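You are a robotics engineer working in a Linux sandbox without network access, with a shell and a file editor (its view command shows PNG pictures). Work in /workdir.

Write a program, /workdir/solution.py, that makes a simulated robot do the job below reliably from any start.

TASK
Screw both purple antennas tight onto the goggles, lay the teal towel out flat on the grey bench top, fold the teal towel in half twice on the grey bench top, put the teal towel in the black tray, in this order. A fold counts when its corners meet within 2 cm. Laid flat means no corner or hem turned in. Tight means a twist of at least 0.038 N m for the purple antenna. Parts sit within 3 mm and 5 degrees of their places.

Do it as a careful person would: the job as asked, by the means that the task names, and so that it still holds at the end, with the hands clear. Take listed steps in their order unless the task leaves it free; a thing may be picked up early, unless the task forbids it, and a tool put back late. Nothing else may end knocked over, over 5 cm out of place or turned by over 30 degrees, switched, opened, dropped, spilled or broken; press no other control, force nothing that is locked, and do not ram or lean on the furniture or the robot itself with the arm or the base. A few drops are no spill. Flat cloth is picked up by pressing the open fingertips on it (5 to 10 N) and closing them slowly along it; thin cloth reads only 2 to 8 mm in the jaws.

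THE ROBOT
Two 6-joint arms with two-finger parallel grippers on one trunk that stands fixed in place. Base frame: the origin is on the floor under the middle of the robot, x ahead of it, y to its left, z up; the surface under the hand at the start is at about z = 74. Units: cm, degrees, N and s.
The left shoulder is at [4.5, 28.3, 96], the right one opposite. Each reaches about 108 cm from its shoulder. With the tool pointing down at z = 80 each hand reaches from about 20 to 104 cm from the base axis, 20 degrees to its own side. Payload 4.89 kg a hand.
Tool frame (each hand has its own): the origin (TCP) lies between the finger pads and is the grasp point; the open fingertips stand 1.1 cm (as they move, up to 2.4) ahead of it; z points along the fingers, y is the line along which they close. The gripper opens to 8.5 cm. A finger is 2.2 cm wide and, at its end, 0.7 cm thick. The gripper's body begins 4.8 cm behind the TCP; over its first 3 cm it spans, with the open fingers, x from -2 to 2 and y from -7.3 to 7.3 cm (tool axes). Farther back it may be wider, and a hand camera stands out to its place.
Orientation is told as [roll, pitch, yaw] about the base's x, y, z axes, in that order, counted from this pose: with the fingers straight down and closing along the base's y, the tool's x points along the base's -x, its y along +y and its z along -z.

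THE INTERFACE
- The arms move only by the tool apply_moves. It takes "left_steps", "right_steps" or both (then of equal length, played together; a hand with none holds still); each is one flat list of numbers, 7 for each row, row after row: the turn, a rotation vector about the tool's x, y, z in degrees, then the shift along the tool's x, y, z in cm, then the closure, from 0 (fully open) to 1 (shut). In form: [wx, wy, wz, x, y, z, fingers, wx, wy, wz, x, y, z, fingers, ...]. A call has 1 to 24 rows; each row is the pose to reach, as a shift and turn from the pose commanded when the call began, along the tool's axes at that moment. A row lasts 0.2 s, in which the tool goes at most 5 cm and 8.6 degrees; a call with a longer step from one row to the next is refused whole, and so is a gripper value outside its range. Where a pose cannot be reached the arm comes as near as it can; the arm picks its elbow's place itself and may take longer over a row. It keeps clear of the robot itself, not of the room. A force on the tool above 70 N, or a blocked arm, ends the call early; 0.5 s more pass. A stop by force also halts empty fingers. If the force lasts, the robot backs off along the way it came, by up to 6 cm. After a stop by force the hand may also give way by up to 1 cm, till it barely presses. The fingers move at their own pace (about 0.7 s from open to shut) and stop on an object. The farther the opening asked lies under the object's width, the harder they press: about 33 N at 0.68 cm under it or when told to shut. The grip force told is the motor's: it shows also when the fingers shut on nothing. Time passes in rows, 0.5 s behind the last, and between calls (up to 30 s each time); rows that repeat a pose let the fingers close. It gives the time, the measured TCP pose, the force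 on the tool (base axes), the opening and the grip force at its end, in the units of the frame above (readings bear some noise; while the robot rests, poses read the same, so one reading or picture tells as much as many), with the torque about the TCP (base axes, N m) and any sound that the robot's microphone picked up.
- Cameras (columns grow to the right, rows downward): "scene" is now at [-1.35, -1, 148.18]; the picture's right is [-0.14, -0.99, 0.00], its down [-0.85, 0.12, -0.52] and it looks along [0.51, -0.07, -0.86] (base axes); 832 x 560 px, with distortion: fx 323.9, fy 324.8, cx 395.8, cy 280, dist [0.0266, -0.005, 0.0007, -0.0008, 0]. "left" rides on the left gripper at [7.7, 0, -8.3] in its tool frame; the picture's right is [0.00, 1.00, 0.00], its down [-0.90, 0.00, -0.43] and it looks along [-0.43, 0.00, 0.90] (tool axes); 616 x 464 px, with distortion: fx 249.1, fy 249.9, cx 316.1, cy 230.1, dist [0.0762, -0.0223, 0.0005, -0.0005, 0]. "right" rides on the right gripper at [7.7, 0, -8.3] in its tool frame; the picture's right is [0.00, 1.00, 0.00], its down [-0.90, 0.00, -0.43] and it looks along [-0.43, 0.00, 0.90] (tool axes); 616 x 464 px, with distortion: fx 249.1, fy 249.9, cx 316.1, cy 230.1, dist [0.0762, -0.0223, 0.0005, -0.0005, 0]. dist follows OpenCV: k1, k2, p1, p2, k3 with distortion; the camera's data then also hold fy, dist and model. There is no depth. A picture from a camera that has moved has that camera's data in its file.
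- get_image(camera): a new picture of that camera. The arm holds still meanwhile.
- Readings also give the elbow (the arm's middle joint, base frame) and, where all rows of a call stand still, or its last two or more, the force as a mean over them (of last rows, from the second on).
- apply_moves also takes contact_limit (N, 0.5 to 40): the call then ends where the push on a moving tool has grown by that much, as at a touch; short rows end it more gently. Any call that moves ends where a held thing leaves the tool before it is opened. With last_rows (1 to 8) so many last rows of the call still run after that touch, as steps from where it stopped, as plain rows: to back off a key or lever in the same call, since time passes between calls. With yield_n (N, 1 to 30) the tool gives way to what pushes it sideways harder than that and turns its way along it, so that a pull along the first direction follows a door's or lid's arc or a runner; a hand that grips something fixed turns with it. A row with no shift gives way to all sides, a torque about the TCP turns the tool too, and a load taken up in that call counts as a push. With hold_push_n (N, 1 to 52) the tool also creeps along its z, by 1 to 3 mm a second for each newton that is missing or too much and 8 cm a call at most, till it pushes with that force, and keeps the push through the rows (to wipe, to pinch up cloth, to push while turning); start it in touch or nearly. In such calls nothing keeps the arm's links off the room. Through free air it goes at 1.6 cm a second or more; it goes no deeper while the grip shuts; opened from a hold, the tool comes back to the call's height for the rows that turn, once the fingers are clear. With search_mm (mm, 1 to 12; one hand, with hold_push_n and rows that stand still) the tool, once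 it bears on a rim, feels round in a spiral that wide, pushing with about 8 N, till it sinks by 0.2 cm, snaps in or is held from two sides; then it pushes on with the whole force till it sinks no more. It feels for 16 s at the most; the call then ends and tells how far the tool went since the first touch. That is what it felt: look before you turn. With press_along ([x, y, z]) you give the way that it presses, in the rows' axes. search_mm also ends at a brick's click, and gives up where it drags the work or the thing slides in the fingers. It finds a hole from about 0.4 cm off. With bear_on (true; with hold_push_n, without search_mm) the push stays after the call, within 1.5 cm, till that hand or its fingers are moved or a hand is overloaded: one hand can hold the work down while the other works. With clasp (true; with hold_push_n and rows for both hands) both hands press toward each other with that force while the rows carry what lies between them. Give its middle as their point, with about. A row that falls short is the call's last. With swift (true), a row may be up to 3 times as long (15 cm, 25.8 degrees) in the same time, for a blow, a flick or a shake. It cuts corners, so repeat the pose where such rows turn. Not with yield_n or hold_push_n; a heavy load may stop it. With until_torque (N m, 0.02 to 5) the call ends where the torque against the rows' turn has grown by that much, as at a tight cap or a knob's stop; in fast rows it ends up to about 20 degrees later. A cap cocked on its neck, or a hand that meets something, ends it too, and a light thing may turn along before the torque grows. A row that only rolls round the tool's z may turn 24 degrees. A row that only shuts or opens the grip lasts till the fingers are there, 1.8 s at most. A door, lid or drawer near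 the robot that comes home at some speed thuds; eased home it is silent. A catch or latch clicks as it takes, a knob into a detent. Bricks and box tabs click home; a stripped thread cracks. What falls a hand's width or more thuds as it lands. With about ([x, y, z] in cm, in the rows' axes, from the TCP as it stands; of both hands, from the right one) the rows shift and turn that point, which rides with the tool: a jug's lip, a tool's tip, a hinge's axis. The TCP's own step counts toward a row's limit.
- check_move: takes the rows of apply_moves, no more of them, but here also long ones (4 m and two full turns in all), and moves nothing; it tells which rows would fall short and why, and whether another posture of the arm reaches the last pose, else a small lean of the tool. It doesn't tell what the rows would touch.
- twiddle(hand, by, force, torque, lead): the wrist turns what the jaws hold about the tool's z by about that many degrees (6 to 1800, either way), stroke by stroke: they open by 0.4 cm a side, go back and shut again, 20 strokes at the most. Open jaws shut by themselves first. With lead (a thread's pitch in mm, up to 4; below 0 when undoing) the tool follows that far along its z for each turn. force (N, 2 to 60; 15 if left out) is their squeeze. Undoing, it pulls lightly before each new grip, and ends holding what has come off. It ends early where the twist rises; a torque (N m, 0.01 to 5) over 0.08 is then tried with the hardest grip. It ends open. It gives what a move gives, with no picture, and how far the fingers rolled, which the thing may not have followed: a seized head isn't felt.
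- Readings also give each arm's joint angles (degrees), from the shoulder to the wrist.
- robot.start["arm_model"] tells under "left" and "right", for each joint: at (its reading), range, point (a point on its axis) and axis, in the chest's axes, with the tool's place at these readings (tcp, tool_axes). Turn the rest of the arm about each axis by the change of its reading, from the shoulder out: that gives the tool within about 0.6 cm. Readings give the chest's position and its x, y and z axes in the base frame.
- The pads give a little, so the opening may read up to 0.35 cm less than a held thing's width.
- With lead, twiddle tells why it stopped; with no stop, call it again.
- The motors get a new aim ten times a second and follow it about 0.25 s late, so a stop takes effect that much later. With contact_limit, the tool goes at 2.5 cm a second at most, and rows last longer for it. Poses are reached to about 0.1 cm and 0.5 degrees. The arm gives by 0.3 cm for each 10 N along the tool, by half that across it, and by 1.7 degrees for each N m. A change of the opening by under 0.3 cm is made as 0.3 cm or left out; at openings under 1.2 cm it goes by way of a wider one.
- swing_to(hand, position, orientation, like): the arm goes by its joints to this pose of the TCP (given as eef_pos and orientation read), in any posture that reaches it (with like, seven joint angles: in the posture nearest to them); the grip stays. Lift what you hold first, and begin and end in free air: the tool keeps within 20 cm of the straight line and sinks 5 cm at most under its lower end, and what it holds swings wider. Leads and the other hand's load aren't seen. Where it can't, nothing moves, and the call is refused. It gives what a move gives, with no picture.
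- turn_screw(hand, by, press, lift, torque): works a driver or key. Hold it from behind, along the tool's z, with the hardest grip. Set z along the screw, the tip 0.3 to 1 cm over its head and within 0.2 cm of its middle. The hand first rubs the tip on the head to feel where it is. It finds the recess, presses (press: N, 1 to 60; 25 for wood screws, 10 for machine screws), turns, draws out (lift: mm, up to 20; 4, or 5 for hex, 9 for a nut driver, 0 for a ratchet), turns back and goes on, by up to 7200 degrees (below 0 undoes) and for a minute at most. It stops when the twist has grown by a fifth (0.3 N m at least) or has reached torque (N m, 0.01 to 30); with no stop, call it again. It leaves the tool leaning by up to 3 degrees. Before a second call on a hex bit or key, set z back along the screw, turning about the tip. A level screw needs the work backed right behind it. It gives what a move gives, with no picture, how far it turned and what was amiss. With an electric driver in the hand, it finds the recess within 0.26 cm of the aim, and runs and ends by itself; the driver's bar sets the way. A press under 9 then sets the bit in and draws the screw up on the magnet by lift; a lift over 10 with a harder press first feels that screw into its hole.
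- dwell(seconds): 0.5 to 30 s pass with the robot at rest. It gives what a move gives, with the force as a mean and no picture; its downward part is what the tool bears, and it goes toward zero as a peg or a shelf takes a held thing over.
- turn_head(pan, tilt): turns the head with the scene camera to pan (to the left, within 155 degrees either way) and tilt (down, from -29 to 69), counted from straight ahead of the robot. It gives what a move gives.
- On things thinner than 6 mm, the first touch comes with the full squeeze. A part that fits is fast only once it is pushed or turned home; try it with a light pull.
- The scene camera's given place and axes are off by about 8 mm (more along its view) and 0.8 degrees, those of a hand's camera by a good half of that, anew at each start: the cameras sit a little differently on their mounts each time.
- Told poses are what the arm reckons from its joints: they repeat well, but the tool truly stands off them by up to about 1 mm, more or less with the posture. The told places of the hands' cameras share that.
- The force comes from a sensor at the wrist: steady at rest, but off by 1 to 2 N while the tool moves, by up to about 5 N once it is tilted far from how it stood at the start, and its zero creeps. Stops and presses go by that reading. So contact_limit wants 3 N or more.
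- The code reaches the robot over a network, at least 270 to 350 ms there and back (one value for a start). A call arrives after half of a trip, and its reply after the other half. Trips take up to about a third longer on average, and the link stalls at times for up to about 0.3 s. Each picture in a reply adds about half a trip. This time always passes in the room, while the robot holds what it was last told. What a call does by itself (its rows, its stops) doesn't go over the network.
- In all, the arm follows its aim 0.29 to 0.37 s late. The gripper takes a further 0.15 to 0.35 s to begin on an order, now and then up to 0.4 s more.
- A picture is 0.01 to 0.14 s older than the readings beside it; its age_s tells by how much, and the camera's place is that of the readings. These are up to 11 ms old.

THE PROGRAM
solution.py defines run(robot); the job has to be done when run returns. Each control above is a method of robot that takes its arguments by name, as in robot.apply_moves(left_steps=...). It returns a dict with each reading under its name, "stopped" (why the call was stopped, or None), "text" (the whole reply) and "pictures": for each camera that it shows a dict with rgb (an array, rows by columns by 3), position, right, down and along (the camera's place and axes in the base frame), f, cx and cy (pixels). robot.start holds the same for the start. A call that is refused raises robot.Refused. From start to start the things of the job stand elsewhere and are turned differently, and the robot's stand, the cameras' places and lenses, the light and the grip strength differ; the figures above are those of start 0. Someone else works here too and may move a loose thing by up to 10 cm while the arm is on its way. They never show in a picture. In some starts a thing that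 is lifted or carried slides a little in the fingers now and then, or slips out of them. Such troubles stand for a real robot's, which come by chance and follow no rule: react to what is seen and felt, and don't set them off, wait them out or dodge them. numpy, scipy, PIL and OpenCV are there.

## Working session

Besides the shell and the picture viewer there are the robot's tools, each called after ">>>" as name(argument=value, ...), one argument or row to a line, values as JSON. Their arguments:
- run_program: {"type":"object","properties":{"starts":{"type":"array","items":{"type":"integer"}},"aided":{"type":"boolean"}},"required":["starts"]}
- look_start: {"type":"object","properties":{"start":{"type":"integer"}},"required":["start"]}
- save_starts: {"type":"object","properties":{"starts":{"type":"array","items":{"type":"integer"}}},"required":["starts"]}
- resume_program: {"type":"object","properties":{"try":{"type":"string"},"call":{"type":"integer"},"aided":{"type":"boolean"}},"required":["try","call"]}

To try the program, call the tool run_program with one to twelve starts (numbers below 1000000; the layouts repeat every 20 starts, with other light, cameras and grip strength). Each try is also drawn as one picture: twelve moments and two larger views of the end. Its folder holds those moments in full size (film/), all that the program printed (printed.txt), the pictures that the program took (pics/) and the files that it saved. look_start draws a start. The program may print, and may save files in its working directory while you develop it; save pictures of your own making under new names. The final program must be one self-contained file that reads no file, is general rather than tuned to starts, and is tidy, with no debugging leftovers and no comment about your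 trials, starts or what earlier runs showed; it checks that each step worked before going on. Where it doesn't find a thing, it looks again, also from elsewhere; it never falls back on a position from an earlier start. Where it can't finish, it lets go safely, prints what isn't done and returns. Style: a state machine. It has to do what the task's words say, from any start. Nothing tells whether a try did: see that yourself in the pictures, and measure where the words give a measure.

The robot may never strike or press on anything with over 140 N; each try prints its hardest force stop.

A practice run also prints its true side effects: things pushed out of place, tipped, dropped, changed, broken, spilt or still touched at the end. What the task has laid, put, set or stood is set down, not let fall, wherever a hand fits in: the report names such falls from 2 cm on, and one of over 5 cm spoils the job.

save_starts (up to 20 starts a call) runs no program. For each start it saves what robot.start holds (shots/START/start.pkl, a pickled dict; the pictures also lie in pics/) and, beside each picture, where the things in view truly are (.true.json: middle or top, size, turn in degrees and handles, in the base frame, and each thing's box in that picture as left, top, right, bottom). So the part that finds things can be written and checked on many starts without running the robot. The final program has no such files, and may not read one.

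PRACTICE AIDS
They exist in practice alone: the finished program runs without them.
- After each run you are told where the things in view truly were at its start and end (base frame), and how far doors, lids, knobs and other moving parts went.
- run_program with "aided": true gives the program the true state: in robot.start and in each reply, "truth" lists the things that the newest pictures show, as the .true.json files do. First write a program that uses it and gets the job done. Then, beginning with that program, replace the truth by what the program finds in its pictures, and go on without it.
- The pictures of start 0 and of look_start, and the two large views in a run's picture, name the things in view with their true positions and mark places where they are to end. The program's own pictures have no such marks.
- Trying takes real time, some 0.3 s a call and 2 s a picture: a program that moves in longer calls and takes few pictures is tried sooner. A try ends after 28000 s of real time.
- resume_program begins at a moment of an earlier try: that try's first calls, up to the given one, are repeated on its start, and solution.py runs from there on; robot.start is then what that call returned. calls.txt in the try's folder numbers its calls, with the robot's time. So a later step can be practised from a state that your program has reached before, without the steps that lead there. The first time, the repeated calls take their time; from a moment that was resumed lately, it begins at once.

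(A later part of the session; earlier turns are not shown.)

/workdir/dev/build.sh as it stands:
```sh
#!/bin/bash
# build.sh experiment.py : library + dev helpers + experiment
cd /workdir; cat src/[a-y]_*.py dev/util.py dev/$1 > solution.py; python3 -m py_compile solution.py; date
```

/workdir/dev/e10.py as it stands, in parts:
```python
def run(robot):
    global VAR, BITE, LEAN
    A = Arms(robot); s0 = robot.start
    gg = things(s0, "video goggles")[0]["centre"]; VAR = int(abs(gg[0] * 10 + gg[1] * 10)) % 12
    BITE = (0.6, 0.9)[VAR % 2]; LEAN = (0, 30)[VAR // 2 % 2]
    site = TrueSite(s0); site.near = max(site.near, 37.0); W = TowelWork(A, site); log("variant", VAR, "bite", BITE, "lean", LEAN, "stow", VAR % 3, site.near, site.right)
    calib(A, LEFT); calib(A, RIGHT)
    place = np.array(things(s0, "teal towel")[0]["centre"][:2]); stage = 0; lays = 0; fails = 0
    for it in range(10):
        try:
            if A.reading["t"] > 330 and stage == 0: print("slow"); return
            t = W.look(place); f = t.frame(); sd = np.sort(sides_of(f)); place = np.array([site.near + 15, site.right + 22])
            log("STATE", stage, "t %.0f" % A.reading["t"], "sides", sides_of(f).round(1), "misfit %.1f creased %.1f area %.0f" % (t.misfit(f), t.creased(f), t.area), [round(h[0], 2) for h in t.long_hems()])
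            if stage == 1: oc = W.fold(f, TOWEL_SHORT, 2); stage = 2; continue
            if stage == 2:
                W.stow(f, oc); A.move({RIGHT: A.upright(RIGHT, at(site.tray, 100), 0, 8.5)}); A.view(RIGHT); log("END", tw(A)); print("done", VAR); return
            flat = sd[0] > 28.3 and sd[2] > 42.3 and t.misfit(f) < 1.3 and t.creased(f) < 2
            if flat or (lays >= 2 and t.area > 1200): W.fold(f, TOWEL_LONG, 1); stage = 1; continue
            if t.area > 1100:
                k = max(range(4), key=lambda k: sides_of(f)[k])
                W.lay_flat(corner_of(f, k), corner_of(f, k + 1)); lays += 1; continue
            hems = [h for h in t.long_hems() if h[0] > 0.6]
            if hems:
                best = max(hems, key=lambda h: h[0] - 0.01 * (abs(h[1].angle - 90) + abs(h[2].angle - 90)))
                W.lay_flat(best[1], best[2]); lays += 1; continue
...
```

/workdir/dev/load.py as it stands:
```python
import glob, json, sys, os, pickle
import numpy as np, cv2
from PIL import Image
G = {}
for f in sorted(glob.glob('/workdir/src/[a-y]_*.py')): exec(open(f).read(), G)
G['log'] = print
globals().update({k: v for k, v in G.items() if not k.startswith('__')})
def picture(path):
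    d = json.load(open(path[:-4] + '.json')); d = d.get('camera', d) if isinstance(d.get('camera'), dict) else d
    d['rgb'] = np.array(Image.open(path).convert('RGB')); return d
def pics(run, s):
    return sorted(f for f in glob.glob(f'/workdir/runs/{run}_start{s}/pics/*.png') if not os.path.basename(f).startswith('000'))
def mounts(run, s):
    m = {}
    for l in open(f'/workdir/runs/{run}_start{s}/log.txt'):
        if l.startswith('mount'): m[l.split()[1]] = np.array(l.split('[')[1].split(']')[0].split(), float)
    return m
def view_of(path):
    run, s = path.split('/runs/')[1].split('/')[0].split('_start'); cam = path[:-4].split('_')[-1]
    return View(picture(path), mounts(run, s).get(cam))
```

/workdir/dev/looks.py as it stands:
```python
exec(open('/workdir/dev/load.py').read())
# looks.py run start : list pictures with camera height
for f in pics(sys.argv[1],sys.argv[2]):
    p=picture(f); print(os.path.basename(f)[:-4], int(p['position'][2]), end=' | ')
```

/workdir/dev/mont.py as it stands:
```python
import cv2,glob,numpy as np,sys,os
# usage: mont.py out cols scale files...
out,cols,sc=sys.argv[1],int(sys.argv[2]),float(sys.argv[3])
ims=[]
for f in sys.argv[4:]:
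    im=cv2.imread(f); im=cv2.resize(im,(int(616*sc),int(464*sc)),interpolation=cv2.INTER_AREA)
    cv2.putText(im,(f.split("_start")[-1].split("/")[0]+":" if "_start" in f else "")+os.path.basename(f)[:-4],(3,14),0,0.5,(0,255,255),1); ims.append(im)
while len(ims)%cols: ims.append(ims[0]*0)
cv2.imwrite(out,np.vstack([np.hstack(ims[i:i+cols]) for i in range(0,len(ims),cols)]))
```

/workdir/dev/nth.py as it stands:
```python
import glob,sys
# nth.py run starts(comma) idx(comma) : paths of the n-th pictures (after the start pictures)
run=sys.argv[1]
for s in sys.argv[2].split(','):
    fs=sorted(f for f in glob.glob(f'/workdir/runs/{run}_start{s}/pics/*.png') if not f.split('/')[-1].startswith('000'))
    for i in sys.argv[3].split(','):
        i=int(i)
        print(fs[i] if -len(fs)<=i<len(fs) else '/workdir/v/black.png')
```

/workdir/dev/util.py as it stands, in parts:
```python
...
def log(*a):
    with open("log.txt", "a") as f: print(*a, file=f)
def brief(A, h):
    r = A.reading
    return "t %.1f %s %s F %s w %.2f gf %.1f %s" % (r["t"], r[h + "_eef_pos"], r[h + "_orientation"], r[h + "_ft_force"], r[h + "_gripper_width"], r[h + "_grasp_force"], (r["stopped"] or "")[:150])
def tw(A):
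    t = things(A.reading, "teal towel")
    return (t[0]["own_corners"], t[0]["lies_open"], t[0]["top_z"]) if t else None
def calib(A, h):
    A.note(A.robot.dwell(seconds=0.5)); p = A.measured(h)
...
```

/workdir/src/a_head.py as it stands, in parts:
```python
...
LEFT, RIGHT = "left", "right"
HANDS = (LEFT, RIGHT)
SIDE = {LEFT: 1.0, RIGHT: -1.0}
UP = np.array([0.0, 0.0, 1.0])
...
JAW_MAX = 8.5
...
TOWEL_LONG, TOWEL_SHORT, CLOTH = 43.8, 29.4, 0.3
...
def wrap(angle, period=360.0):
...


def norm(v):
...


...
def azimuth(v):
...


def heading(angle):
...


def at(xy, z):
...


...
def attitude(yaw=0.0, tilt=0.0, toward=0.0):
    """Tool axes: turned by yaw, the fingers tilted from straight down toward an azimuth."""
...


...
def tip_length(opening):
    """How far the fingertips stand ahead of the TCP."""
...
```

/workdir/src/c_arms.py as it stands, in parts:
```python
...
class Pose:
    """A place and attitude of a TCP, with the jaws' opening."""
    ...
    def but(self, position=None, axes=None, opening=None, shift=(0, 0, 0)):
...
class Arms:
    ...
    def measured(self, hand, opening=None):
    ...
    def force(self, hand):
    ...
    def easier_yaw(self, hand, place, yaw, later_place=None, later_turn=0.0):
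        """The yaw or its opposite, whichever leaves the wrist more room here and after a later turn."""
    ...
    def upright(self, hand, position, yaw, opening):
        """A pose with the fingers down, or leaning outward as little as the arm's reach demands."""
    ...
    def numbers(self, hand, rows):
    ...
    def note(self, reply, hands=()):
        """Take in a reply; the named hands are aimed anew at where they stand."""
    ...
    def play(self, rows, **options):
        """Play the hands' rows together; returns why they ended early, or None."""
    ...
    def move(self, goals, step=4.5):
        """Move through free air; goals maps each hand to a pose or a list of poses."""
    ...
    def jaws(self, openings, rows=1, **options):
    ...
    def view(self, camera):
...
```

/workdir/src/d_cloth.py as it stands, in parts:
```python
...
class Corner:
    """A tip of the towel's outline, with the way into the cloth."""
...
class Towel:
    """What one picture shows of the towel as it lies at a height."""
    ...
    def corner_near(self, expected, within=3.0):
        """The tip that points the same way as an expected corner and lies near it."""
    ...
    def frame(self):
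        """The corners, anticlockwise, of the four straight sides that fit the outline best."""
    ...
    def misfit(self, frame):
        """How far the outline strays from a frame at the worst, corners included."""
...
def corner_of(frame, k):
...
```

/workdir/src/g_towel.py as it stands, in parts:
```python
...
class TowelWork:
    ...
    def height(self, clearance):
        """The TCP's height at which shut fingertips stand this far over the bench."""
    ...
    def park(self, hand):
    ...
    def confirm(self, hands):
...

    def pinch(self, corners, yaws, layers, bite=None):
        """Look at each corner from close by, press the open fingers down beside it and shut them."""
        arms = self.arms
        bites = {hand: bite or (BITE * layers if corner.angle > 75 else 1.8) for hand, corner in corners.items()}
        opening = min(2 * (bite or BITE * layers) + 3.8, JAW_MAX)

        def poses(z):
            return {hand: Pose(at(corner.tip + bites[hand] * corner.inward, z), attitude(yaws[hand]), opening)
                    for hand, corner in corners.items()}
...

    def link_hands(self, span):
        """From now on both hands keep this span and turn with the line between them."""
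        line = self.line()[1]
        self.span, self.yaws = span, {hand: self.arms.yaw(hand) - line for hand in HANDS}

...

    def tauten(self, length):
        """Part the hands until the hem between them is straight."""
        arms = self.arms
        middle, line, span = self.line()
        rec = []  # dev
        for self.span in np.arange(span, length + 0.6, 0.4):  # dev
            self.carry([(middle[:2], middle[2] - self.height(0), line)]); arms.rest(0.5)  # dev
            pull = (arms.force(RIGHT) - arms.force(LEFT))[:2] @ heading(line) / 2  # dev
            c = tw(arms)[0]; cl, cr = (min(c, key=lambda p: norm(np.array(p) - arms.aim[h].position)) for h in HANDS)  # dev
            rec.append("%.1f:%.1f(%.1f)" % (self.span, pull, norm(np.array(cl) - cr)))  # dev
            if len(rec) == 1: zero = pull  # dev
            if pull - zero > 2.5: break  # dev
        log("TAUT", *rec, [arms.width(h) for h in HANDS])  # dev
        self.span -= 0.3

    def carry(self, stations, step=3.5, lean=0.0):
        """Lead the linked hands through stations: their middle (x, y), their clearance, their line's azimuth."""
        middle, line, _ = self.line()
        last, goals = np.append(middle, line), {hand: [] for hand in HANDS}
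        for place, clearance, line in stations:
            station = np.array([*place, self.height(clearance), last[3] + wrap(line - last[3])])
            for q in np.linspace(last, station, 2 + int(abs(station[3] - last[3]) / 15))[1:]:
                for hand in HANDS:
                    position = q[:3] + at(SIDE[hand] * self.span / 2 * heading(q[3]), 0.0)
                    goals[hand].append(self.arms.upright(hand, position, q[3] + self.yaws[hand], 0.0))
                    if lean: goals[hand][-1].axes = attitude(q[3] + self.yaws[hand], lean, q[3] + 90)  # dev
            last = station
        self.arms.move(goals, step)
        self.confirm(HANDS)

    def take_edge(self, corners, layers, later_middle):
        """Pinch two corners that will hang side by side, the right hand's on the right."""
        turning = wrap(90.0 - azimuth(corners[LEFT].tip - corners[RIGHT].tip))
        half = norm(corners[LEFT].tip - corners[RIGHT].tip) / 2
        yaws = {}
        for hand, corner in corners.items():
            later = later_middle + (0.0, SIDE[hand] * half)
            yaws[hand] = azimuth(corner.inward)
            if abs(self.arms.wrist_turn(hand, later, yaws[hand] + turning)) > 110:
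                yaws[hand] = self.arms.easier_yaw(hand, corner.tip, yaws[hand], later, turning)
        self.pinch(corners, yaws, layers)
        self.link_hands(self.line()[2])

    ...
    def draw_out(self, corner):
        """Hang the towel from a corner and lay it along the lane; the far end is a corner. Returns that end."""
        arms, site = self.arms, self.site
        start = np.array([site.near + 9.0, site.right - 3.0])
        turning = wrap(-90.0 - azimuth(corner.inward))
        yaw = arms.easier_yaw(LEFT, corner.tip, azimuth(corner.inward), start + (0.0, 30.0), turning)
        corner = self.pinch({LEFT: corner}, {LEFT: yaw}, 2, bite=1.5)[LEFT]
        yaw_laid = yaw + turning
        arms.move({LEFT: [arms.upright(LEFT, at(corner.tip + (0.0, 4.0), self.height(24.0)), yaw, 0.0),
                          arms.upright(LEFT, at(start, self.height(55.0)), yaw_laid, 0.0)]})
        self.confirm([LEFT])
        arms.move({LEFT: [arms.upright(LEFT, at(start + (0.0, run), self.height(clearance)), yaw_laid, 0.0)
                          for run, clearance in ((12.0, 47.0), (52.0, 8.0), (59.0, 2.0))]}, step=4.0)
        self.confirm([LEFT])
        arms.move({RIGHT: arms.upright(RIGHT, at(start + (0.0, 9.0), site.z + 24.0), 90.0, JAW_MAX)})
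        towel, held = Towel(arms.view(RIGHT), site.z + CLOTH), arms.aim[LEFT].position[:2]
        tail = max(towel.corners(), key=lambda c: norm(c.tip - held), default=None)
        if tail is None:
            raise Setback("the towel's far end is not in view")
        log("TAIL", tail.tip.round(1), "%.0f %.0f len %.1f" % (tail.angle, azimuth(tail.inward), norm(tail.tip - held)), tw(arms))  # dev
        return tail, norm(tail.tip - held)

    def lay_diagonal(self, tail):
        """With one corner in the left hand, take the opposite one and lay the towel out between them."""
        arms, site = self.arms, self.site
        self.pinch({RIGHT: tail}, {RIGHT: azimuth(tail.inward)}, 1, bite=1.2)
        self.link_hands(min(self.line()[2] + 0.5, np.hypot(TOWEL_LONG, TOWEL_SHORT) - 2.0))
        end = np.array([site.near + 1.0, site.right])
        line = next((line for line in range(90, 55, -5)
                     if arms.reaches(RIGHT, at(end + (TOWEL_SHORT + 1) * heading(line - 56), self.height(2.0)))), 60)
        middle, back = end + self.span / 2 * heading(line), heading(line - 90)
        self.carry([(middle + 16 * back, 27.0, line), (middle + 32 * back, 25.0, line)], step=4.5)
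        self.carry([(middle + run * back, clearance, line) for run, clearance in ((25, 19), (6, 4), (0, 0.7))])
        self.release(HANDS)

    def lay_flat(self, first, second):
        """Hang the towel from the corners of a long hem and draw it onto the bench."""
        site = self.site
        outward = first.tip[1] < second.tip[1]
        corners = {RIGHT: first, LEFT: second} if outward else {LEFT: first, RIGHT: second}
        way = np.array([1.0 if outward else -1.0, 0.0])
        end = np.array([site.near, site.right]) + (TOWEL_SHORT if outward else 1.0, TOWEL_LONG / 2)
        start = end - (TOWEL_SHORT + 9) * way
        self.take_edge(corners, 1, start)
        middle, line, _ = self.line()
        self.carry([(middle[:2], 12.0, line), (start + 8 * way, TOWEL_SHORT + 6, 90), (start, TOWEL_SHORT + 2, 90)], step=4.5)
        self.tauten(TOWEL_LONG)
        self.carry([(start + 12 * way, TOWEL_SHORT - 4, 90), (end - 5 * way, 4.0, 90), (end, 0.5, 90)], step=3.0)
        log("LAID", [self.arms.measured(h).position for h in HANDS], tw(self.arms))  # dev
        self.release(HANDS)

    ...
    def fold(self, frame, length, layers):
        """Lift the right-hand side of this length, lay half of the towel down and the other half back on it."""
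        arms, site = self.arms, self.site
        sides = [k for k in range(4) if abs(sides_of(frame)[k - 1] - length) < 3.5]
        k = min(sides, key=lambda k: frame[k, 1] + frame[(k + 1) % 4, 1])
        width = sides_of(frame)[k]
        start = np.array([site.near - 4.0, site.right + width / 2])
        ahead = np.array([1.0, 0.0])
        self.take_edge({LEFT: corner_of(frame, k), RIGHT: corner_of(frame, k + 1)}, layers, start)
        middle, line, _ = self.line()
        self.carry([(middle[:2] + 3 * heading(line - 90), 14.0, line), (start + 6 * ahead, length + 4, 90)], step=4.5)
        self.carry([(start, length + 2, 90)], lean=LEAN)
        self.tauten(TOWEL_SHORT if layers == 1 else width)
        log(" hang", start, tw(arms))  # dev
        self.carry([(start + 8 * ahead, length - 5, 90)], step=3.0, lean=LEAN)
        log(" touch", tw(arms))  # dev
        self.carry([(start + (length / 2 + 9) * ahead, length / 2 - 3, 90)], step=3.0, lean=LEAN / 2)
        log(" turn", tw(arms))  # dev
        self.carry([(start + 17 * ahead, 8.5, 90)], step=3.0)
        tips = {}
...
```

```bash
cd /workdir && python3 dev/looks.py 011 12; python3 dev/mont.py v/a.png 4 0.6 $(python3 dev/nth.py 011 12 2,3,4,5,6,7,8,9,10,11,12,13,14,15,16,17)
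```

```text
003_left 110 | 005_right 110 | 008_left 120 | 010_left 95 | 023_right 106 | 030_left 95 | 041_right 106 | 048_left 95 | 062_right 106 | 064_right 95 | 077_left 120 | 079_left 95 | 089_right 105 | 095_left 95 | 106_right 105 | 112_left 95 | 124_right 105 | 129_right 94 | 137_scene 148 | 142_left 120 | 144_left 120 | 147_left 95 | 156_right 106 | 158_right 95 | 
```

View /workdir/v/a.png

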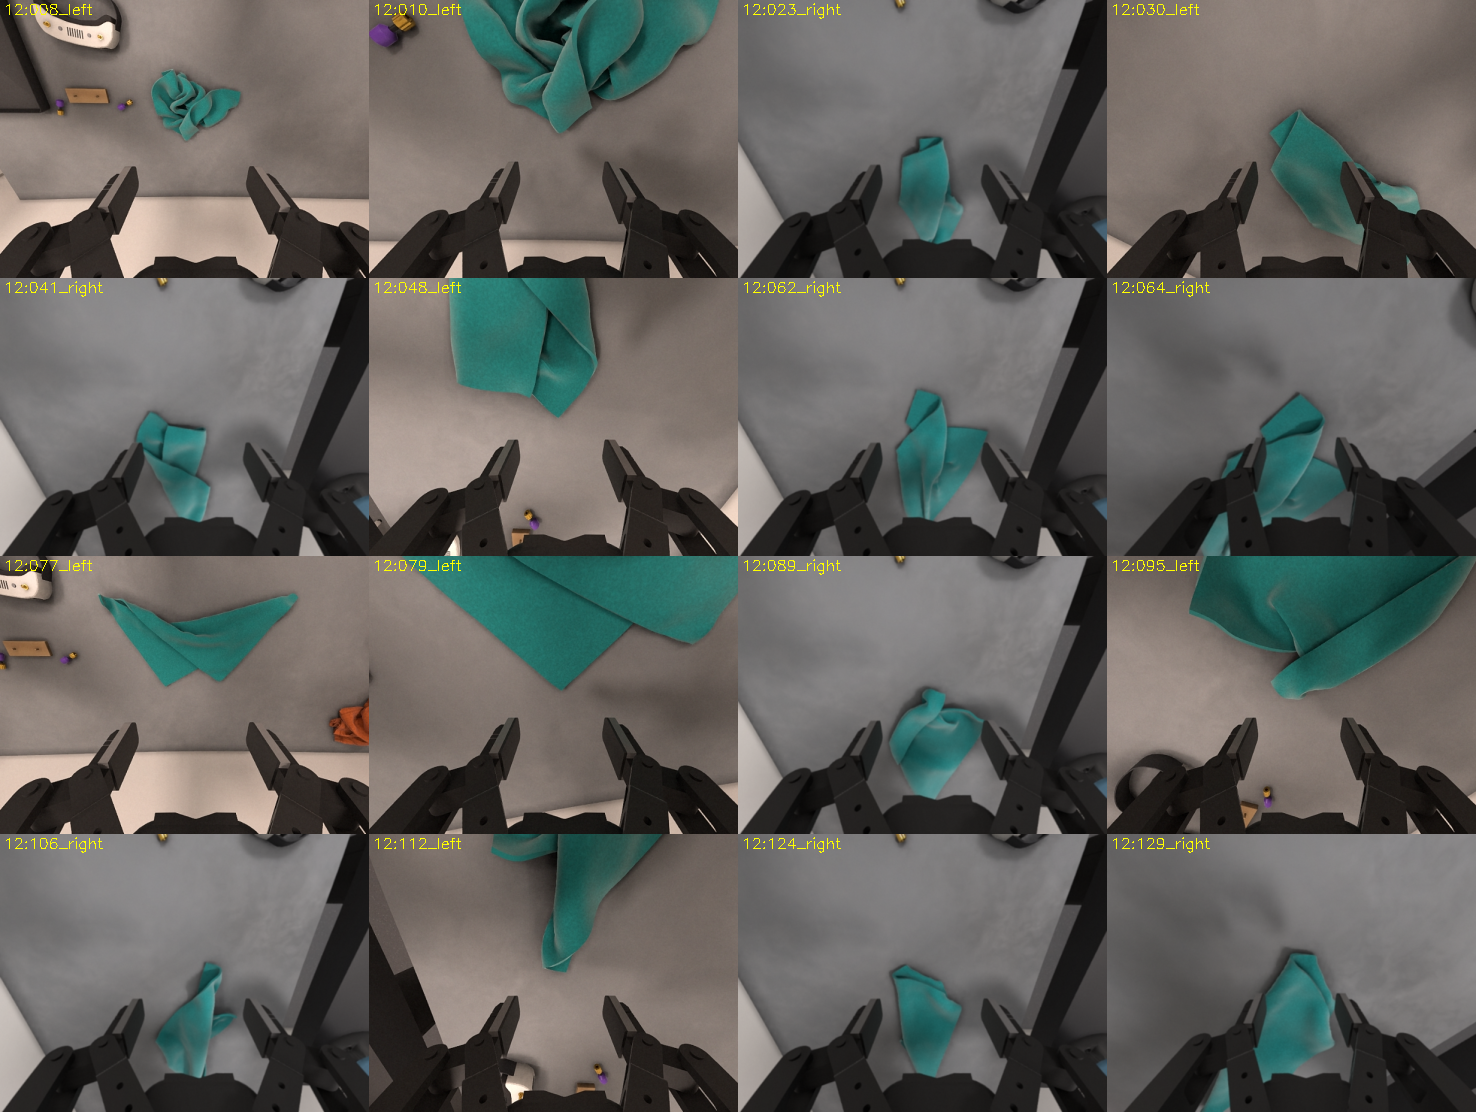

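```bash
cd /workdir && python3 - <<'E'
p='src/g_towel.py'; s=open(p).read()
a=s.index("    def pinch(self"); b=s.index("    def link_hands(")
s=s[:a]+'''    def pinch(self, corners, yaws, layers, bite):
        """Look at each corner from close by, press the open fingers down beside it and shut them."""
        arms, opening = self.arms, min(2 * bite + 3.8, JAW_MAX)

        def poses(z):
            return {hand: Pose(at(corner.tip + bite * corner.inward, z), attitude(yaws[hand]), opening)
                    for hand, corner in corners.items()}

        arms.move({hand: arms.upright(hand, pose.position, yaws[hand], opening)
                   for hand, pose in poses(self.site.z + 13).items()})
        corners = {hand: Towel(arms.view(hand), self.site.z + layers * CLOTH).corner_near(corner)
                   for hand, corner in corners.items()}
        floor = self.site.z + tip_length(opening)
        arms.move({hand: [high, low] for (hand, high), low
                   in zip(poses(floor + 5).items(), poses(floor + 0.6 + layers * CLOTH).values())}, step=3.0)
        arms.play({hand: [arms.aim[hand]] * (4 + layers) for hand in corners}, hold_push_n=6)
        log("  pressed", ["%.2f %.1f" % (arms.aim[h].position[2] - floor, arms.force(h)[2]) for h in corners])  # dev
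        self.shut(list(corners), opening)
        log("PINCH", [(h, c.tip.round(1), arms.width(h)) for h, c in corners.items()], "t", arms.reading["t"], tw(arms))  # dev
        self.confirm(corners)
        return corners

    def shut(self, hands, opening):
        """Shut the fingers slowly along the bench, rising as they lengthen, and lift what they have gathered."""
        arms = self.arms
        pressed = {hand: arms.aim[hand].but(shift=-tip_length(opening) * UP) for hand in hands}
        for _ in range(4):
            widths = [*np.repeat(np.arange(max(map(arms.width, hands)), 1.4, -0.5), SLOW), *[0.0] * 5]
            if not arms.play({hand: [pose.but(shift=tip_length(before) * UP, opening=width)
                                     for before, width in zip(widths[:1] + widths, widths)]
                              for hand, pose in pressed.items()}):
                break
        log("  shut", ["%.2f %.1f" % (arms.measured(h).position[2] - 76.4, arms.force(h)[2]) for h in hands], arms.reading["t"])  # dev
        for _ in range(3):
            if not arms.play({hand: [arms.aim[hand].but(shift=rise * UP, opening=0.0) for rise in (1.0, 2.5)]
                              for hand in hands}):
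                break
        arms.note(arms.reading, hands)

    def release(self, hands):
        self.arms.jaws(dict.fromkeys(hands, 4.5), rows=3)
        self.arms.move({hand: self.arms.aim[hand].but(shift=12 * UP) for hand in hands})

'''+s[b:]
a=s.index("    def tauten("); b=s.index("    def carry(")
s=s[:a]+'''    def tauten(self, length):
        """Part the hands until the hem between them is just straight."""
        arms, pulls = self.arms, []
        middle, line, span = self.line()
        for self.span in np.arange(span - 0.5, length + 0.3, 0.5):
            self.carry([(middle[:2], middle[2] - self.height(0.0), line)])
            pulls.append((arms.force(RIGHT) - arms.force(LEFT))[:2] @ heading(line) / 2)
            if pulls[-1] > min(pulls) + 1.0:
                self.span -= 0.4
                break
        log("TAUT", "%.1f -> %.1f" % (span, self.span), np.round(pulls, 1), [arms.width(h) for h in HANDS])  # dev

'''+s[b:]
s=s.replace("def take_edge(self, corners, layers, later_middle):","def take_edge(self, corners, layers, bite, later_middle):")
s=s.replace("        self.pinch(corners, yaws, layers)\n","        self.pinch(corners, yaws, layers, bite)\n")
s=s.replace("self.take_edge(corners, 1, start)","self.take_edge(corners, 1, BITE if min(first.angle, second.angle) > 80 else 1.6, start)")
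s=s.replace("corner_of(frame, k + 1)}, layers, start)","corner_of(frame, k + 1)}, layers, BITE if layers == 1 else 1.6, start)")
a=s.index("        start = np.array([site.near + 9.0, site.right - 3.0])"); b=s.index("        towel, held = Towel(")
s=s[:a]+'''        start, lane = np.array([site.near + 2.0, site.right - 3.0]), 68.0
        way = heading(lane)
        turning = wrap(lane + 180.0 - azimuth(corner.inward))
        yaw = arms.easier_yaw(LEFT, corner.tip, azimuth(corner.inward), start + 30 * way, turning)
        corner = self.pinch({LEFT: corner}, {LEFT: yaw}, 2, bite=1.6)[LEFT]
        yaw_laid = yaw + turning
        arms.move({LEFT: [arms.upright(LEFT, at(corner.tip + (0.0, 4.0), self.height(24.0)), yaw, 0.0),
                          arms.upright(LEFT, at(start + 6 * way, self.height(50.0)), yaw_laid, 0.0),
                          arms.upright(LEFT, at(start, self.height(56.0)), yaw_laid, 0.0)]})
        self.confirm([LEFT])
        log(" hang", start, tw(arms))  # dev
        arms.move({LEFT: [arms.upright(LEFT, at(start + run * way, self.height(clearance)), yaw_laid, 0.0)
                          for run, clearance in ((16.0, 49.0), (32.0, 37.0), (62.0, 7.0), (68.0, 2.0))]}, step=4.0)
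        self.confirm([LEFT])
        arms.move({RIGHT: arms.upright(RIGHT, at(start + 18 * way, site.z + 24.0), lane, JAW_MAX)})
'''+s[b:]
s=s.replace("{RIGHT: azimuth(tail.inward)}, 1, bite=1.2)","{RIGHT: azimuth(tail.inward)}, 1, bite=1.6)")
a=s.index("        self.carry([(start, length + 2, 90)], lean=LEAN)"); 
s=s[:a]+'''        self.carry([(start, length + 2, 90)])
        self.tauten(TOWEL_SHORT if layers == 1 else width)
        log(" hang", start, tw(arms))  # dev
        if layers == 1:
            self.carry([(start + 6 * ahead, length - 6, 90), (start + (length / 2 + 9) * ahead, length / 2 - 3, 90)], step=3.0)
            bottom = 7.0
        else:
            self.carry([(start + 12 * ahead, length - 5, 90), (start + 28 * ahead, 11.0, 90),
                        (start + DRAG * ahead, 8.0, 90)], step=3.0)
            bottom = DRAG - 23.0
        log(" turn", tw(arms))  # dev
        self.carry([(start + (bottom + 16) * ahead, 12.0 if layers == 1 else 10.0, 90), (start + (bottom + 10) * ahead, 8.5, 90)], step=3.0)
        tips = {}
        for hand in HANDS:
            expected = Corner(start + (bottom, SIDE[hand] * width / 2), (1.0, -SIDE[hand]))
            tips[hand] = Towel(arms.view(hand), site.z + layers * CLOTH).corner_near(expected, within=9.0).tip
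        log("UNDER", tips, tw(arms))  # dev
        line = azimuth(tips[LEFT] - tips[RIGHT])
        end, back = (tips[LEFT] + tips[RIGHT]) / 2, heading(line - 90)
        if layers == 1:
            end = end + 0.3 * heading(line)
        else:
            end = tips[LEFT] - self.span / 2 * heading(line) + 0.3 * back
        self.carry([(end + 4 * back, 5.0, line), (end + 1.2 * back, 1.8 + layers * CLOTH, line),
                    (end, 0.3 + layers * CLOTH, line)], step=1.5)
        log("PLACED", [arms.measured(h).position for h in HANDS], tw(arms))  # dev
        self.release(HANDS)
        return tips[LEFT]

    def stow(self, frame, open_corner):
        """Carry the folded towel by the corner where its four corners meet and draw it into the tray."""
        arms, site = self.arms, self.site
        k = int(np.argmin(np.linalg.norm(frame - open_corner, axis=1)))
        corner, diagonal = corner_of(frame, k), frame[(k + 2) % 4] - frame[k]
        long_side = max((frame[(k + 1) % 4] - frame[k], frame[k - 1] - frame[k]), key=norm)
        turning = wrap(site.tray_heading + 180.0 - azimuth(long_side))
        trail = heading(azimuth(diagonal) + turning)
        bite, length = SBITE, norm(diagonal)
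        end = site.tray - (length / 2 - 1.2) * trail
        yaw = arms.easier_yaw(RIGHT, corner.tip, azimuth(corner.inward), end, turning)
        arms.move(self.park(LEFT))
        self.pinch({RIGHT: corner}, {RIGHT: yaw}, 4, bite)
        here, start = arms.aim[RIGHT].position[:2], end + (length - 4) * trail

        def pose(place, clearance, angle):
            return arms.upright(RIGHT, at(place, self.height(clearance)), angle, 0.0)

        arms.move({RIGHT: [pose(here + 0.3 * diagonal, 0.6 * length, yaw), pose(here + 0.5 * diagonal, length + 12, yaw),
                           pose(start, length + 12, yaw + turning), pose(start, length + 1, yaw + turning)]}, step=3.5)
        self.confirm([RIGHT])
        arms.view("scene")  # dev
        log(" hang", tw(arms))  # dev
        arms.move({RIGHT: [pose(start - 6 * trail, length - 6, yaw + turning), pose(end + 3 * trail, 4.5, yaw + turning),
                           pose(end, 1.0, yaw + turning)]}, step=2.5)
        log("STOWED", brief(arms, RIGHT), tw(arms))  # dev
        self.release([RIGHT])
'''
s=s.replace(", step=3.5, lean=0.0):",", step=3.5):").replace("                    if lean: goals[hand][-1].axes = attitude(q[3] + self.yaws[hand], lean, q[3] + 90)  # dev\n","")
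open(p,'w').write(s)
s=open('dev/e10.py').read()
s=s.replace("global VAR, BITE, LEAN","global VAR, BITE, SLOW, DRAG, SBITE")
s=s.replace("BITE = (0.6, 0.9)[VAR % 2]; LEAN = (0, 30)[VAR // 2 % 2]","BITE = (0.6, 1.5)[VAR % 2]; SLOW = (1, 2)[VAR // 2 % 2]; DRAG = (36, 42, 36)[VAR % 3]; SBITE = (2.3, 2.3, 1.5)[VAR % 3]")
s=s.replace('"lean", LEAN, "stow", VAR % 3','"slow", SLOW, "drag", DRAG, "sbite", SBITE')
s=s.replace("    calib(A, LEFT); calib(A, RIGHT)\n","""    calib(A, LEFT); calib(A, RIGHT)
    if VAR == 8:
        for z in (77, 82, 90, 100, 112):
            for yaw in (0, -135):
                out = []
                for r in (18, 21, 24, 27, 30, 33):
                    r_ = robot.check_move(right_steps=A.numbers(RIGHT, [Pose((6 + r, -42, z), attitude(yaw), 0)]))
                    out.append("%d:%s" % (r, r_["text"][:60 if r == 18 and z == 77 else 0] + ("X" if "short" in r_["text"] or "meet" in r_["text"] else "ok")))
                log("NEAR", z, yaw, *out)
        log(r_["text"])
""")
s=s.replace("sd[2] > 42.3 and t.misfit(f) < 1.3","sd[2] > 41.8 and t.misfit(f) < 1.4").replace("> 330 and","> 260 and")
open('dev/e11.py','w').write(s)
E
dev/build.sh e11.py
```

```text
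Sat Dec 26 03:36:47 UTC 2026
```

>>> run_program(
  starts=[0,1,2,4,6,7,8,9,12,14,17,19],
  aided=true,
)

```text
start 0: the program ran to its end; ended at 322 s after 158 calls; force stops 0; side effects: none; picture: runs/012_start0/film.png
truly, at the start (base frame, cm): video goggles middle [31.5, -10.3, 76.6], turned 123.0 degrees; purple antenna middle [56.8, -22.8, 74.8], turned 45.0 degrees; purple antenna middle [51.7, -28.4, 74.8], turned 152.0 degrees; teal towel middle [47.5, 4.2, 76.1], its own corners [[45.8, 6.1, 74.3], [38.9, -5.5, 74.7], [64.9, 5.4, 74.3], [40.1, 15.3, 75.2]], 32% lying open; grey bench top top [54.9, 26.0, 74.0], turned -90.0 degrees; black tray top [38.9, -41.8, 74.4], turned -90.0 degrees; antenna holder middle [48.9, -19.0, 74.9], turned -90.0 degrees; black tray middle [38.9, -41.8, 75.7], turned -90.0 degrees
truly, at the end (base frame, cm): video goggles middle [31.5, -10.3, 76.6], turned 123.0 degrees; purple antenna middle [56.8, -22.8, 74.8], turned 45.0 degrees; purple antenna middle [51.7, -28.4, 74.8], turned 152.0 degrees; teal towel middle [46.1, 31.3, 74.8], its own corners [[60.5, 22.3, 74.3], [36.7, 6.7, 75.1], [57.2, 40.7, 74.3], [35.5, 53.9, 74.4]], 56% lying open; grey bench top top [54.9, 26.0, 74.0], turned -90.0 degrees; black tray top [38.9, -41.8, 74.4], turned -90.0 degrees; antenna holder middle [48.9, -19.0, 74.9], turned -90.0 degrees; folded orange t-shirt middle [39.4, 88.2, 77.1], turned -89.0 degrees; folded orange t-shirt middle [40.2, 88.7, 75.0], turned -91.0 degrees
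slow

start 1: the program ran to its end; ended at 304 s after 97 calls; force stops 0; side effects: none; picture: runs/012_start1/film.png
truly, at the start (base frame, cm): video goggles middle [41.7, -35.2, 76.6], turned 88.0 degrees; purple antenna middle [50.4, -43.4, 74.8], turned 168.0 degrees; purple antenna middle [33.3, -27.5, 74.8], turned -95.0 degrees; teal towel middle [51.1, -10.5, 76.5], its own corners [[49.5, -8.0, 74.3], [43.7, -19.6, 74.9], [57.8, -6.9, 74.3], [43.0, 0.7, 74.3]], 24% lying open; grey bench top top [59.9, 11.0, 74.0], turned -90.0 degrees; black tray top [43.9, -56.8, 74.4], turned -90.0 degrees; antenna holder middle [53.9, -34.0, 74.9], turned -90.0 degrees; black tray middle [43.9, -56.8, 75.7], turned -90.0 degrees
truly, at the end (base frame, cm): video goggles middle [41.7, -35.2, 76.6], turned 88.0 degrees; purple antenna middle [50.4, -43.4, 74.8], turned 168.0 degrees; purple antenna middle [33.3, -27.5, 74.8], turned -95.0 degrees; teal towel middle [53.3, 5.7, 74.5], its own corners [[38.5, -16.0, 74.3], [67.3, -14.7, 74.3], [70.9, 23.9, 75.4], [42.8, 27.3, 74.3]], 88% lying open; grey bench top top [59.9, 11.0, 74.0], turned -90.0 degrees; antenna holder middle [53.9, -34.0, 74.9], turned -90.0 degrees
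slow

start 2: the program ran to its end; ended at 416 s after 141 calls; force stops 0; side effects: none; picture: runs/012_start2/film.png
truly, at the start (base frame, cm): video goggles middle [49.7, -9.7, 76.6], turned -178.0 degrees; purple antenna middle [64.6, -17.9, 74.8], turned 125.0 degrees; purple antenna middle [64.9, -11.2, 75.5], turned -130.0 degrees; teal towel middle [53.7, 11.9, 76.6], its own corners [[51.4, 15.5, 74.3], [46.9, 2.2, 74.9], [61.7, 16.2, 74.9], [45.5, 23.1, 74.3]], 24% lying open; grey bench top top [69.9, 31.0, 74.0], turned -90.0 degrees; black tray top [53.9, -36.8, 74.4], turned -90.0 degrees; black tray middle [53.9, -36.8, 75.7], turned -90.0 degrees; antenna holder middle [62.3, -10.2, 74.9], turned -90.0 degrees
truly, at the end (base frame, cm): video goggles middle [49.7, -9.7, 76.6], turned -178.0 degrees; purple antenna middle [64.6, -17.9, 74.8], turned 125.0 degrees; purple antenna middle [64.9, -11.2, 75.5], turned -130.0 degrees; teal towel middle [56.4, -36.1, 76.3], its own corners [[66.7, -30.5, 75.3], [67.1, -29.1, 74.7], [64.2, -30.9, 74.9], [66.4, -29.9, 77.1]], 23% lying open; grey bench top top [69.9, 31.0, 74.0], turned -90.0 degrees; black tray top [53.9, -36.8, 74.4], turned -90.0 degrees; black tray middle [53.9, -36.8, 75.7], turned -90.0 degrees; antenna holder middle [62.3, -10.2, 74.9], turned -90.0 degrees
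done 4

start 4: the program ran to its end; ended at 216 s after 50 calls; force stops 0; side effects: pit towel is still touched; picture: runs/012_start4/film.png
truly, at the start (base frame, cm): video goggles middle [49.9, -23.1, 76.6], turned -72.0 degrees; purple antenna middle [71.1, -24.3, 74.8], turned -41.0 degrees; purple antenna middle [69.8, -29.9, 74.8], turned -108.0 degrees; teal towel middle [56.0, -4.2, 76.3], its own corners [[54.9, -2.5, 74.3], [50.1, -14.2, 74.3], [65.8, 0.5, 74.3], [46.8, 5.4, 74.3]], 26% lying open; grey bench top top [69.9, 16.0, 74.0], turned -90.0 degrees; black tray top [53.9, -51.8, 74.4], turned -90.0 degrees; black tray middle [53.9, -51.8, 75.7], turned -90.0 degrees; antenna holder middle [63.9, -29.0, 74.9], turned -90.0 degrees
truly, at the end (base frame, cm): video goggles middle [49.9, -23.1, 76.6], turned -72.0 degrees; purple antenna middle [71.1, -24.3, 74.8], turned -41.0 degrees; purple antenna middle [69.8, -29.9, 74.8], turned -108.0 degrees; teal towel middle [47.1, 18.7, 75.0], its own corners [[60.8, 7.4, 74.3], [36.7, -5.1, 79.2], [59.5, 26.5, 77.4], [39.5, 44.1, 75.7]], 54% lying open; grey bench top top [69.9, 16.0, 74.0], turned -90.0 degrees; black tray top [53.9, -51.8, 74.4], turned -90.0 degrees; antenna holder middle [63.9, -29.0, 74.9], turned -90.0 degrees
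setback 0 the towel is not in the fingers

start 6: the program ran to its end; ended at 261 s after 83 calls; force stops 0; side effects: none; picture: runs/012_start6/film.png
truly, at the start (base frame, cm): video goggles middle [35.1, -13.2, 76.6], turned -1.0 degrees; purple antenna middle [56.4, -17.9, 74.8], turned -121.0 degrees; purple antenna middle [54.5, -13.9, 74.8], turned -132.0 degrees; teal towel middle [47.1, 2.4, 76.3], its own corners [[46.2, 4.3, 74.3], [39.3, -5.7, 74.6], [57.4, -4.8, 77.1], [40.4, 15.1, 74.3]], 24% lying open; grey bench top top [54.9, 26.0, 74.0], turned -90.0 degrees; black tray top [38.9, -41.8, 74.4], turned -90.0 degrees; antenna holder middle [48.9, -19.0, 74.9], turned -90.0 degrees; black tray middle [38.9, -41.8, 75.7], turned -90.0 degrees
truly, at the end (base frame, cm): video goggles middle [35.1, -13.2, 76.6], turned -1.0 degrees; purple antenna middle [56.4, -17.9, 74.8], turned -121.0 degrees; purple antenna middle [54.5, -13.9, 74.8], turned -132.0 degrees; teal towel middle [51.6, 24.5, 74.3], its own corners [[65.4, 46.5, 74.7], [36.5, 45.8, 74.4], [36.4, 3.2, 74.5], [65.3, 2.7, 74.8]], 97% lying open; grey bench top top [54.9, 26.0, 74.0], turned -90.0 degrees; black tray top [38.9, -41.8, 74.4], turned -90.0 degrees; antenna holder middle [48.9, -19.0, 74.9], turned -90.0 degrees
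slow

start 7: the program ran to its end; ended at 314 s after 111 calls; force stops 0; side effects: none; picture: runs/012_start7/film.png
truly, at the start (base frame, cm): video goggles middle [40.3, -16.4, 76.6], turned -66.0 degrees; purple antenna middle [61.2, -15.4, 74.8], turned -148.0 degrees; purple antenna middle [63.6, -30.1, 74.8], turned 36.0 degrees; teal towel middle [56.4, -2.0, 76.4], its own corners [[54.9, 0.9, 74.3], [48.9, -10.9, 75.0], [63.9, -0.2, 74.3], [48.6, 9.6, 74.3]], 24% lying open; grey bench top top [64.9, 21.0, 74.0], turned -90.0 degrees; black tray top [48.9, -46.8, 74.4], turned -90.0 degrees; antenna holder middle [58.9, -24.0, 74.9], turned -90.0 degrees; black tray middle [48.9, -46.8, 75.7], turned -90.0 degrees
truly, at the end (base frame, cm): video goggles middle [40.3, -16.4, 76.6], turned -66.0 degrees; purple antenna middle [61.2, -15.4, 74.8], turned -148.0 degrees; purple antenna middle [63.6, -30.1, 74.8], turned 36.0 degrees; teal towel middle [50.6, 15.2, 74.7], its own corners [[43.4, 0.1, 74.8], [36.8, 26.6, 75.3], [37.2, 27.2, 74.6], [45.0, -1.5, 74.8]], 48% lying open; grey bench top top [64.9, 21.0, 74.0], turned -90.0 degrees; antenna holder middle [58.9, -24.0, 74.9], turned -90.0 degrees
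setback 1 a move was stopped: the arm fell short

start 8: the program ran to its end; ended at 329 s after 99 calls; force stops 0; side effects: none; picture: runs/012_start8/film.png
truly, at the start (base frame, cm): video goggles middle [43.9, -14.4, 76.6], turned 91.0 degrees; purple antenna middle [68.0, -19.1, 74.8], turned -11.0 degrees; purple antenna middle [59.5, -23.6, 75.4], turned 4.0 degrees; teal towel middle [51.7, 3.7, 76.6], its own corners [[50.4, 6.2, 74.3], [44.9, -5.7, 74.4], [57.4, -6.0, 78.8], [44.0, 16.4, 74.3]], 24% lying open; grey bench top top [64.9, 26.0, 74.0], turned -90.0 degrees; black tray top [48.9, -41.8, 74.4], turned -90.0 degrees; black tray middle [48.9, -41.8, 75.7], turned -90.0 degrees; antenna holder middle [60.7, -17.4, 74.9], turned -88.0 degrees
truly, at the end (base frame, cm): video goggles middle [43.9, -14.4, 76.6], turned 91.0 degrees; purple antenna middle [68.0, -19.1, 74.8], turned -11.0 degrees; purple antenna middle [59.5, -23.6, 75.4], turned 4.0 degrees; teal towel middle [52.0, 26.1, 74.4], its own corners [[38.3, 47.9, 74.3], [67.3, 46.9, 74.4], [66.7, 4.4, 74.3], [39.2, 4.2, 74.3]], 94% lying open; grey bench top top [64.9, 26.0, 74.0], turned -90.0 degrees; antenna holder middle [60.7, -17.4, 74.9], turned -88.0 degrees
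slow

start 9: the program ran to its end; ended at 320 s after 124 calls; force stops 0; side effects: none; picture: runs/012_start9/film.png
truly, at the start (base frame, cm): video goggles middle [41.3, -12.8, 76.6], turned 125.0 degrees; purple antenna middle [65.5, -11.7, 74.8], turned -101.0 degrees; purple antenna middle [65.2, -23.1, 74.8], turned -47.0 degrees; teal towel middle [59.8, 7.8, 76.5], its own corners [[59.6, 10.8, 74.3], [50.8, 0.2, 74.6], [67.2, 10.9, 75.0], [56.1, 22.1, 74.3]], 24% lying open; grey bench top top [64.9, 26.0, 74.0], turned -90.0 degrees; black tray top [48.9, -41.8, 74.4], turned -90.0 degrees; antenna holder middle [58.9, -19.0, 74.9], turned -90.0 degrees; black tray middle [48.9, -41.8, 75.7], turned -90.0 degrees
truly, at the end (base frame, cm): video goggles middle [41.3, -12.8, 76.6], turned 125.0 degrees; purple antenna middle [65.5, -11.7, 74.8], turned -101.0 degrees; purple antenna middle [65.2, -23.1, 74.8], turned -47.0 degrees; teal towel middle [50.9, -40.8, 76.3], its own corners [[59.9, -32.9, 78.3], [58.7, -35.2, 74.7], [60.8, -33.2, 75.4], [60.5, -33.8, 76.6]], 23% lying open; grey bench top top [64.9, 26.0, 74.0], turned -90.0 degrees; black tray top [48.9, -41.8, 74.4], turned -90.0 degrees; black tray middle [48.9, -41.8, 75.7], turned -90.0 degrees; antenna holder middle [58.9, -19.0, 74.9], turned -90.0 degrees
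done 9

start 12: the program ran to its end; ended at 312 s after 82 calls; force stops 0; side effects: none; picture: runs/012_start12/film.png
truly, at the start (base frame, cm): video goggles middle [30.9, -9.5, 76.6], turned 79.0 degrees; purple antenna middle [51.4, -3.9, 74.8], turned 28.0 degrees; purple antenna middle [52.3, -22.7, 74.8], turned -109.0 degrees; teal towel middle [51.4, 15.7, 76.4], its own corners [[50.3, 19.3, 74.3], [42.4, 7.8, 74.6], [59.1, 18.6, 75.6], [47.8, 30.5, 74.3]], 26% lying open; grey bench top top [54.9, 31.0, 74.0], turned -90.0 degrees; black tray top [38.9, -36.8, 74.4], turned -90.0 degrees; antenna holder middle [48.9, -14.0, 74.9], turned -90.0 degrees; black tray middle [38.9, -36.8, 75.7], turned -90.0 degrees
truly, at the end (base frame, cm): video goggles middle [30.9, -9.5, 76.6], turned 79.0 degrees; purple antenna middle [51.4, -3.9, 74.8], turned 28.0 degrees; purple antenna middle [52.3, -22.7, 74.8], turned -109.0 degrees; teal towel middle [52.9, 30.9, 74.3], its own corners [[66.5, 52.6, 74.3], [37.6, 52.3, 74.3], [37.8, 9.6, 74.8], [67.1, 9.0, 74.6]], 98% lying open; grey bench top top [54.9, 31.0, 74.0], turned -90.0 degrees; black tray top [38.9, -36.8, 74.4], turned -90.0 degrees; antenna holder middle [48.9, -14.0, 74.9], turned -90.0 degrees
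slow

start 14: the program ran to its end; ended at 329 s after 90 calls; force stops 0; side effects: none; picture: runs/012_start14/film.png
truly, at the start (base frame, cm): video goggles middle [49.6, -26.7, 76.6], turned 130.0 degrees; purple antenna middle [78.3, -28.1, 74.8], turned -80.0 degrees; purple antenna middle [61.1, -37.1, 74.8], turned 40.0 degrees; teal towel middle [68.0, -9.2, 76.5], its own corners [[66.9, -6.7, 74.3], [59.9, -17.9, 74.6], [77.8, -15.8, 74.9], [61.5, 3.0, 74.3]], 26% lying open; grey bench top top [74.9, 11.0, 74.0], turned -90.0 degrees; black tray top [58.9, -56.8, 74.4], turned -90.0 degrees; antenna holder middle [68.9, -34.0, 74.9], turned -90.0 degrees; black tray middle [58.9, -56.8, 75.7], turned -90.0 degrees
truly, at the end (base frame, cm): video goggles middle [49.6, -26.7, 76.6], turned 130.0 degrees; purple antenna middle [78.3, -28.1, 74.8], turned -80.0 degrees; purple antenna middle [61.1, -37.1, 74.8], turned 40.0 degrees; teal towel middle [59.4, 12.3, 74.4], its own corners [[46.6, -9.8, 74.5], [74.9, -8.3, 74.3], [74.3, 32.9, 76.0], [45.9, 33.9, 74.3]], 93% lying open; grey bench top top [74.9, 11.0, 74.0], turned -90.0 degrees; antenna holder middle [68.9, -34.0, 74.9], turned -90.0 degrees; folded orange t-shirt middle [59.4, 73.2, 77.1], turned -89.0 degrees; orange club t-shirt middle [92.8, 72.0, 77.5], its own corners (two of the hem, then the upper outer ends) [[84.7, 72.4, 74.2], [92.3, 74.3, 74.1], [94.4, 62.2, 74.1], [86.7, 79.3, 74.3]], the middle of its top edge [101.9, 66.7, 74.2], 17% lying open
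slow

start 17: the program ran to its end; ended at 384 s after 128 calls; force stops 0; side effects: none; picture: runs/012_start17/film.png
truly, at the start (base frame, cm): video goggles middle [35.4, -25.6, 76.6], turned 1.0 degrees; purple antenna middle [46.6, -14.6, 74.8], turned 60.0 degrees; purple antenna middle [57.6, -21.0, 74.8], turned 7.0 degrees; teal towel middle [53.0, -1.1, 76.6], its own corners [[52.4, 1.2, 74.3], [44.0, -9.0, 74.7], [60.8, -0.2, 75.3], [49.3, 14.2, 74.3]], 25% lying open; grey bench top top [59.9, 21.0, 74.0], turned -90.0 degrees; black tray top [43.9, -46.8, 74.4], turned -90.0 degrees; antenna holder middle [53.9, -24.0, 74.9], turned -90.0 degrees; black tray middle [43.9, -46.8, 75.7], turned -90.0 degrees
truly, at the end (base frame, cm): video goggles middle [35.4, -25.6, 76.6], turned 1.0 degrees; purple antenna middle [46.6, -14.6, 74.8], turned 60.0 degrees; purple antenna middle [57.6, -21.0, 74.8], turned 7.0 degrees; teal towel middle [46.2, -47.2, 76.2], its own corners [[55.5, -39.4, 76.2], [54.4, -40.8, 74.7], [55.1, -38.8, 74.9], [55.3, -39.3, 75.5]], 23% lying open; grey bench top top [59.9, 21.0, 74.0], turned -90.0 degrees; black tray top [43.9, -46.8, 74.4], turned -90.0 degrees; black tray middle [43.9, -46.8, 75.7], turned -90.0 degrees; antenna holder middle [53.9, -24.0, 74.9], turned -90.0 degrees; folded orange t-shirt middle [44.3, 83.2, 77.1], turned -89.0 degrees; folded orange t-shirt middle [45.2, 83.7, 75.0], turned -91.0 degrees
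done 2

start 19: the program ran to its end; ended at 470 s after 125 calls; force stops 0; side effects: none; picture: runs/012_start19/film.png
truly, at the start (base frame, cm): video goggles middle [55.5, -4.1, 76.6], turned 6.0 degrees; purple antenna middle [47.3, -15.0, 74.8], turned -129.0 degrees; purple antenna middle [76.9, -23.5, 74.8], turned -114.0 degrees; teal towel middle [61.7, 16.2, 76.4], its own corners [[60.7, 19.0, 74.3], [54.9, 6.8, 74.7], [67.4, 7.8, 78.3], [57.8, 31.1, 74.3]], 23% lying open; grey bench top top [74.9, 31.0, 74.0], turned -90.0 degrees; black tray top [58.9, -36.8, 74.4], turned -90.0 degrees; antenna holder middle [68.9, -14.0, 74.9], turned -90.0 degrees; black tray middle [58.9, -36.8, 75.7], turned -90.0 degrees
truly, at the end (base frame, cm): video goggles middle [55.5, -4.1, 76.6], turned 6.0 degrees; purple antenna middle [47.3, -15.0, 74.8], turned -129.0 degrees; purple antenna middle [76.9, -23.5, 74.8], turned -114.0 degrees; teal towel middle [60.3, -37.1, 76.1], its own corners [[71.7, -30.1, 76.6], [64.5, -44.5, 74.7], [72.1, -28.6, 75.6], [72.8, -29.1, 75.6]], 28% lying open; grey bench top top [74.9, 31.0, 74.0], turned -90.0 degrees; black tray top [58.9, -36.8, 74.4], turned -90.0 degrees; black tray middle [58.9, -36.8, 75.7], turned -90.0 degrees; antenna holder middle [68.9, -14.0, 74.9], turned -90.0 degrees
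done 10
```

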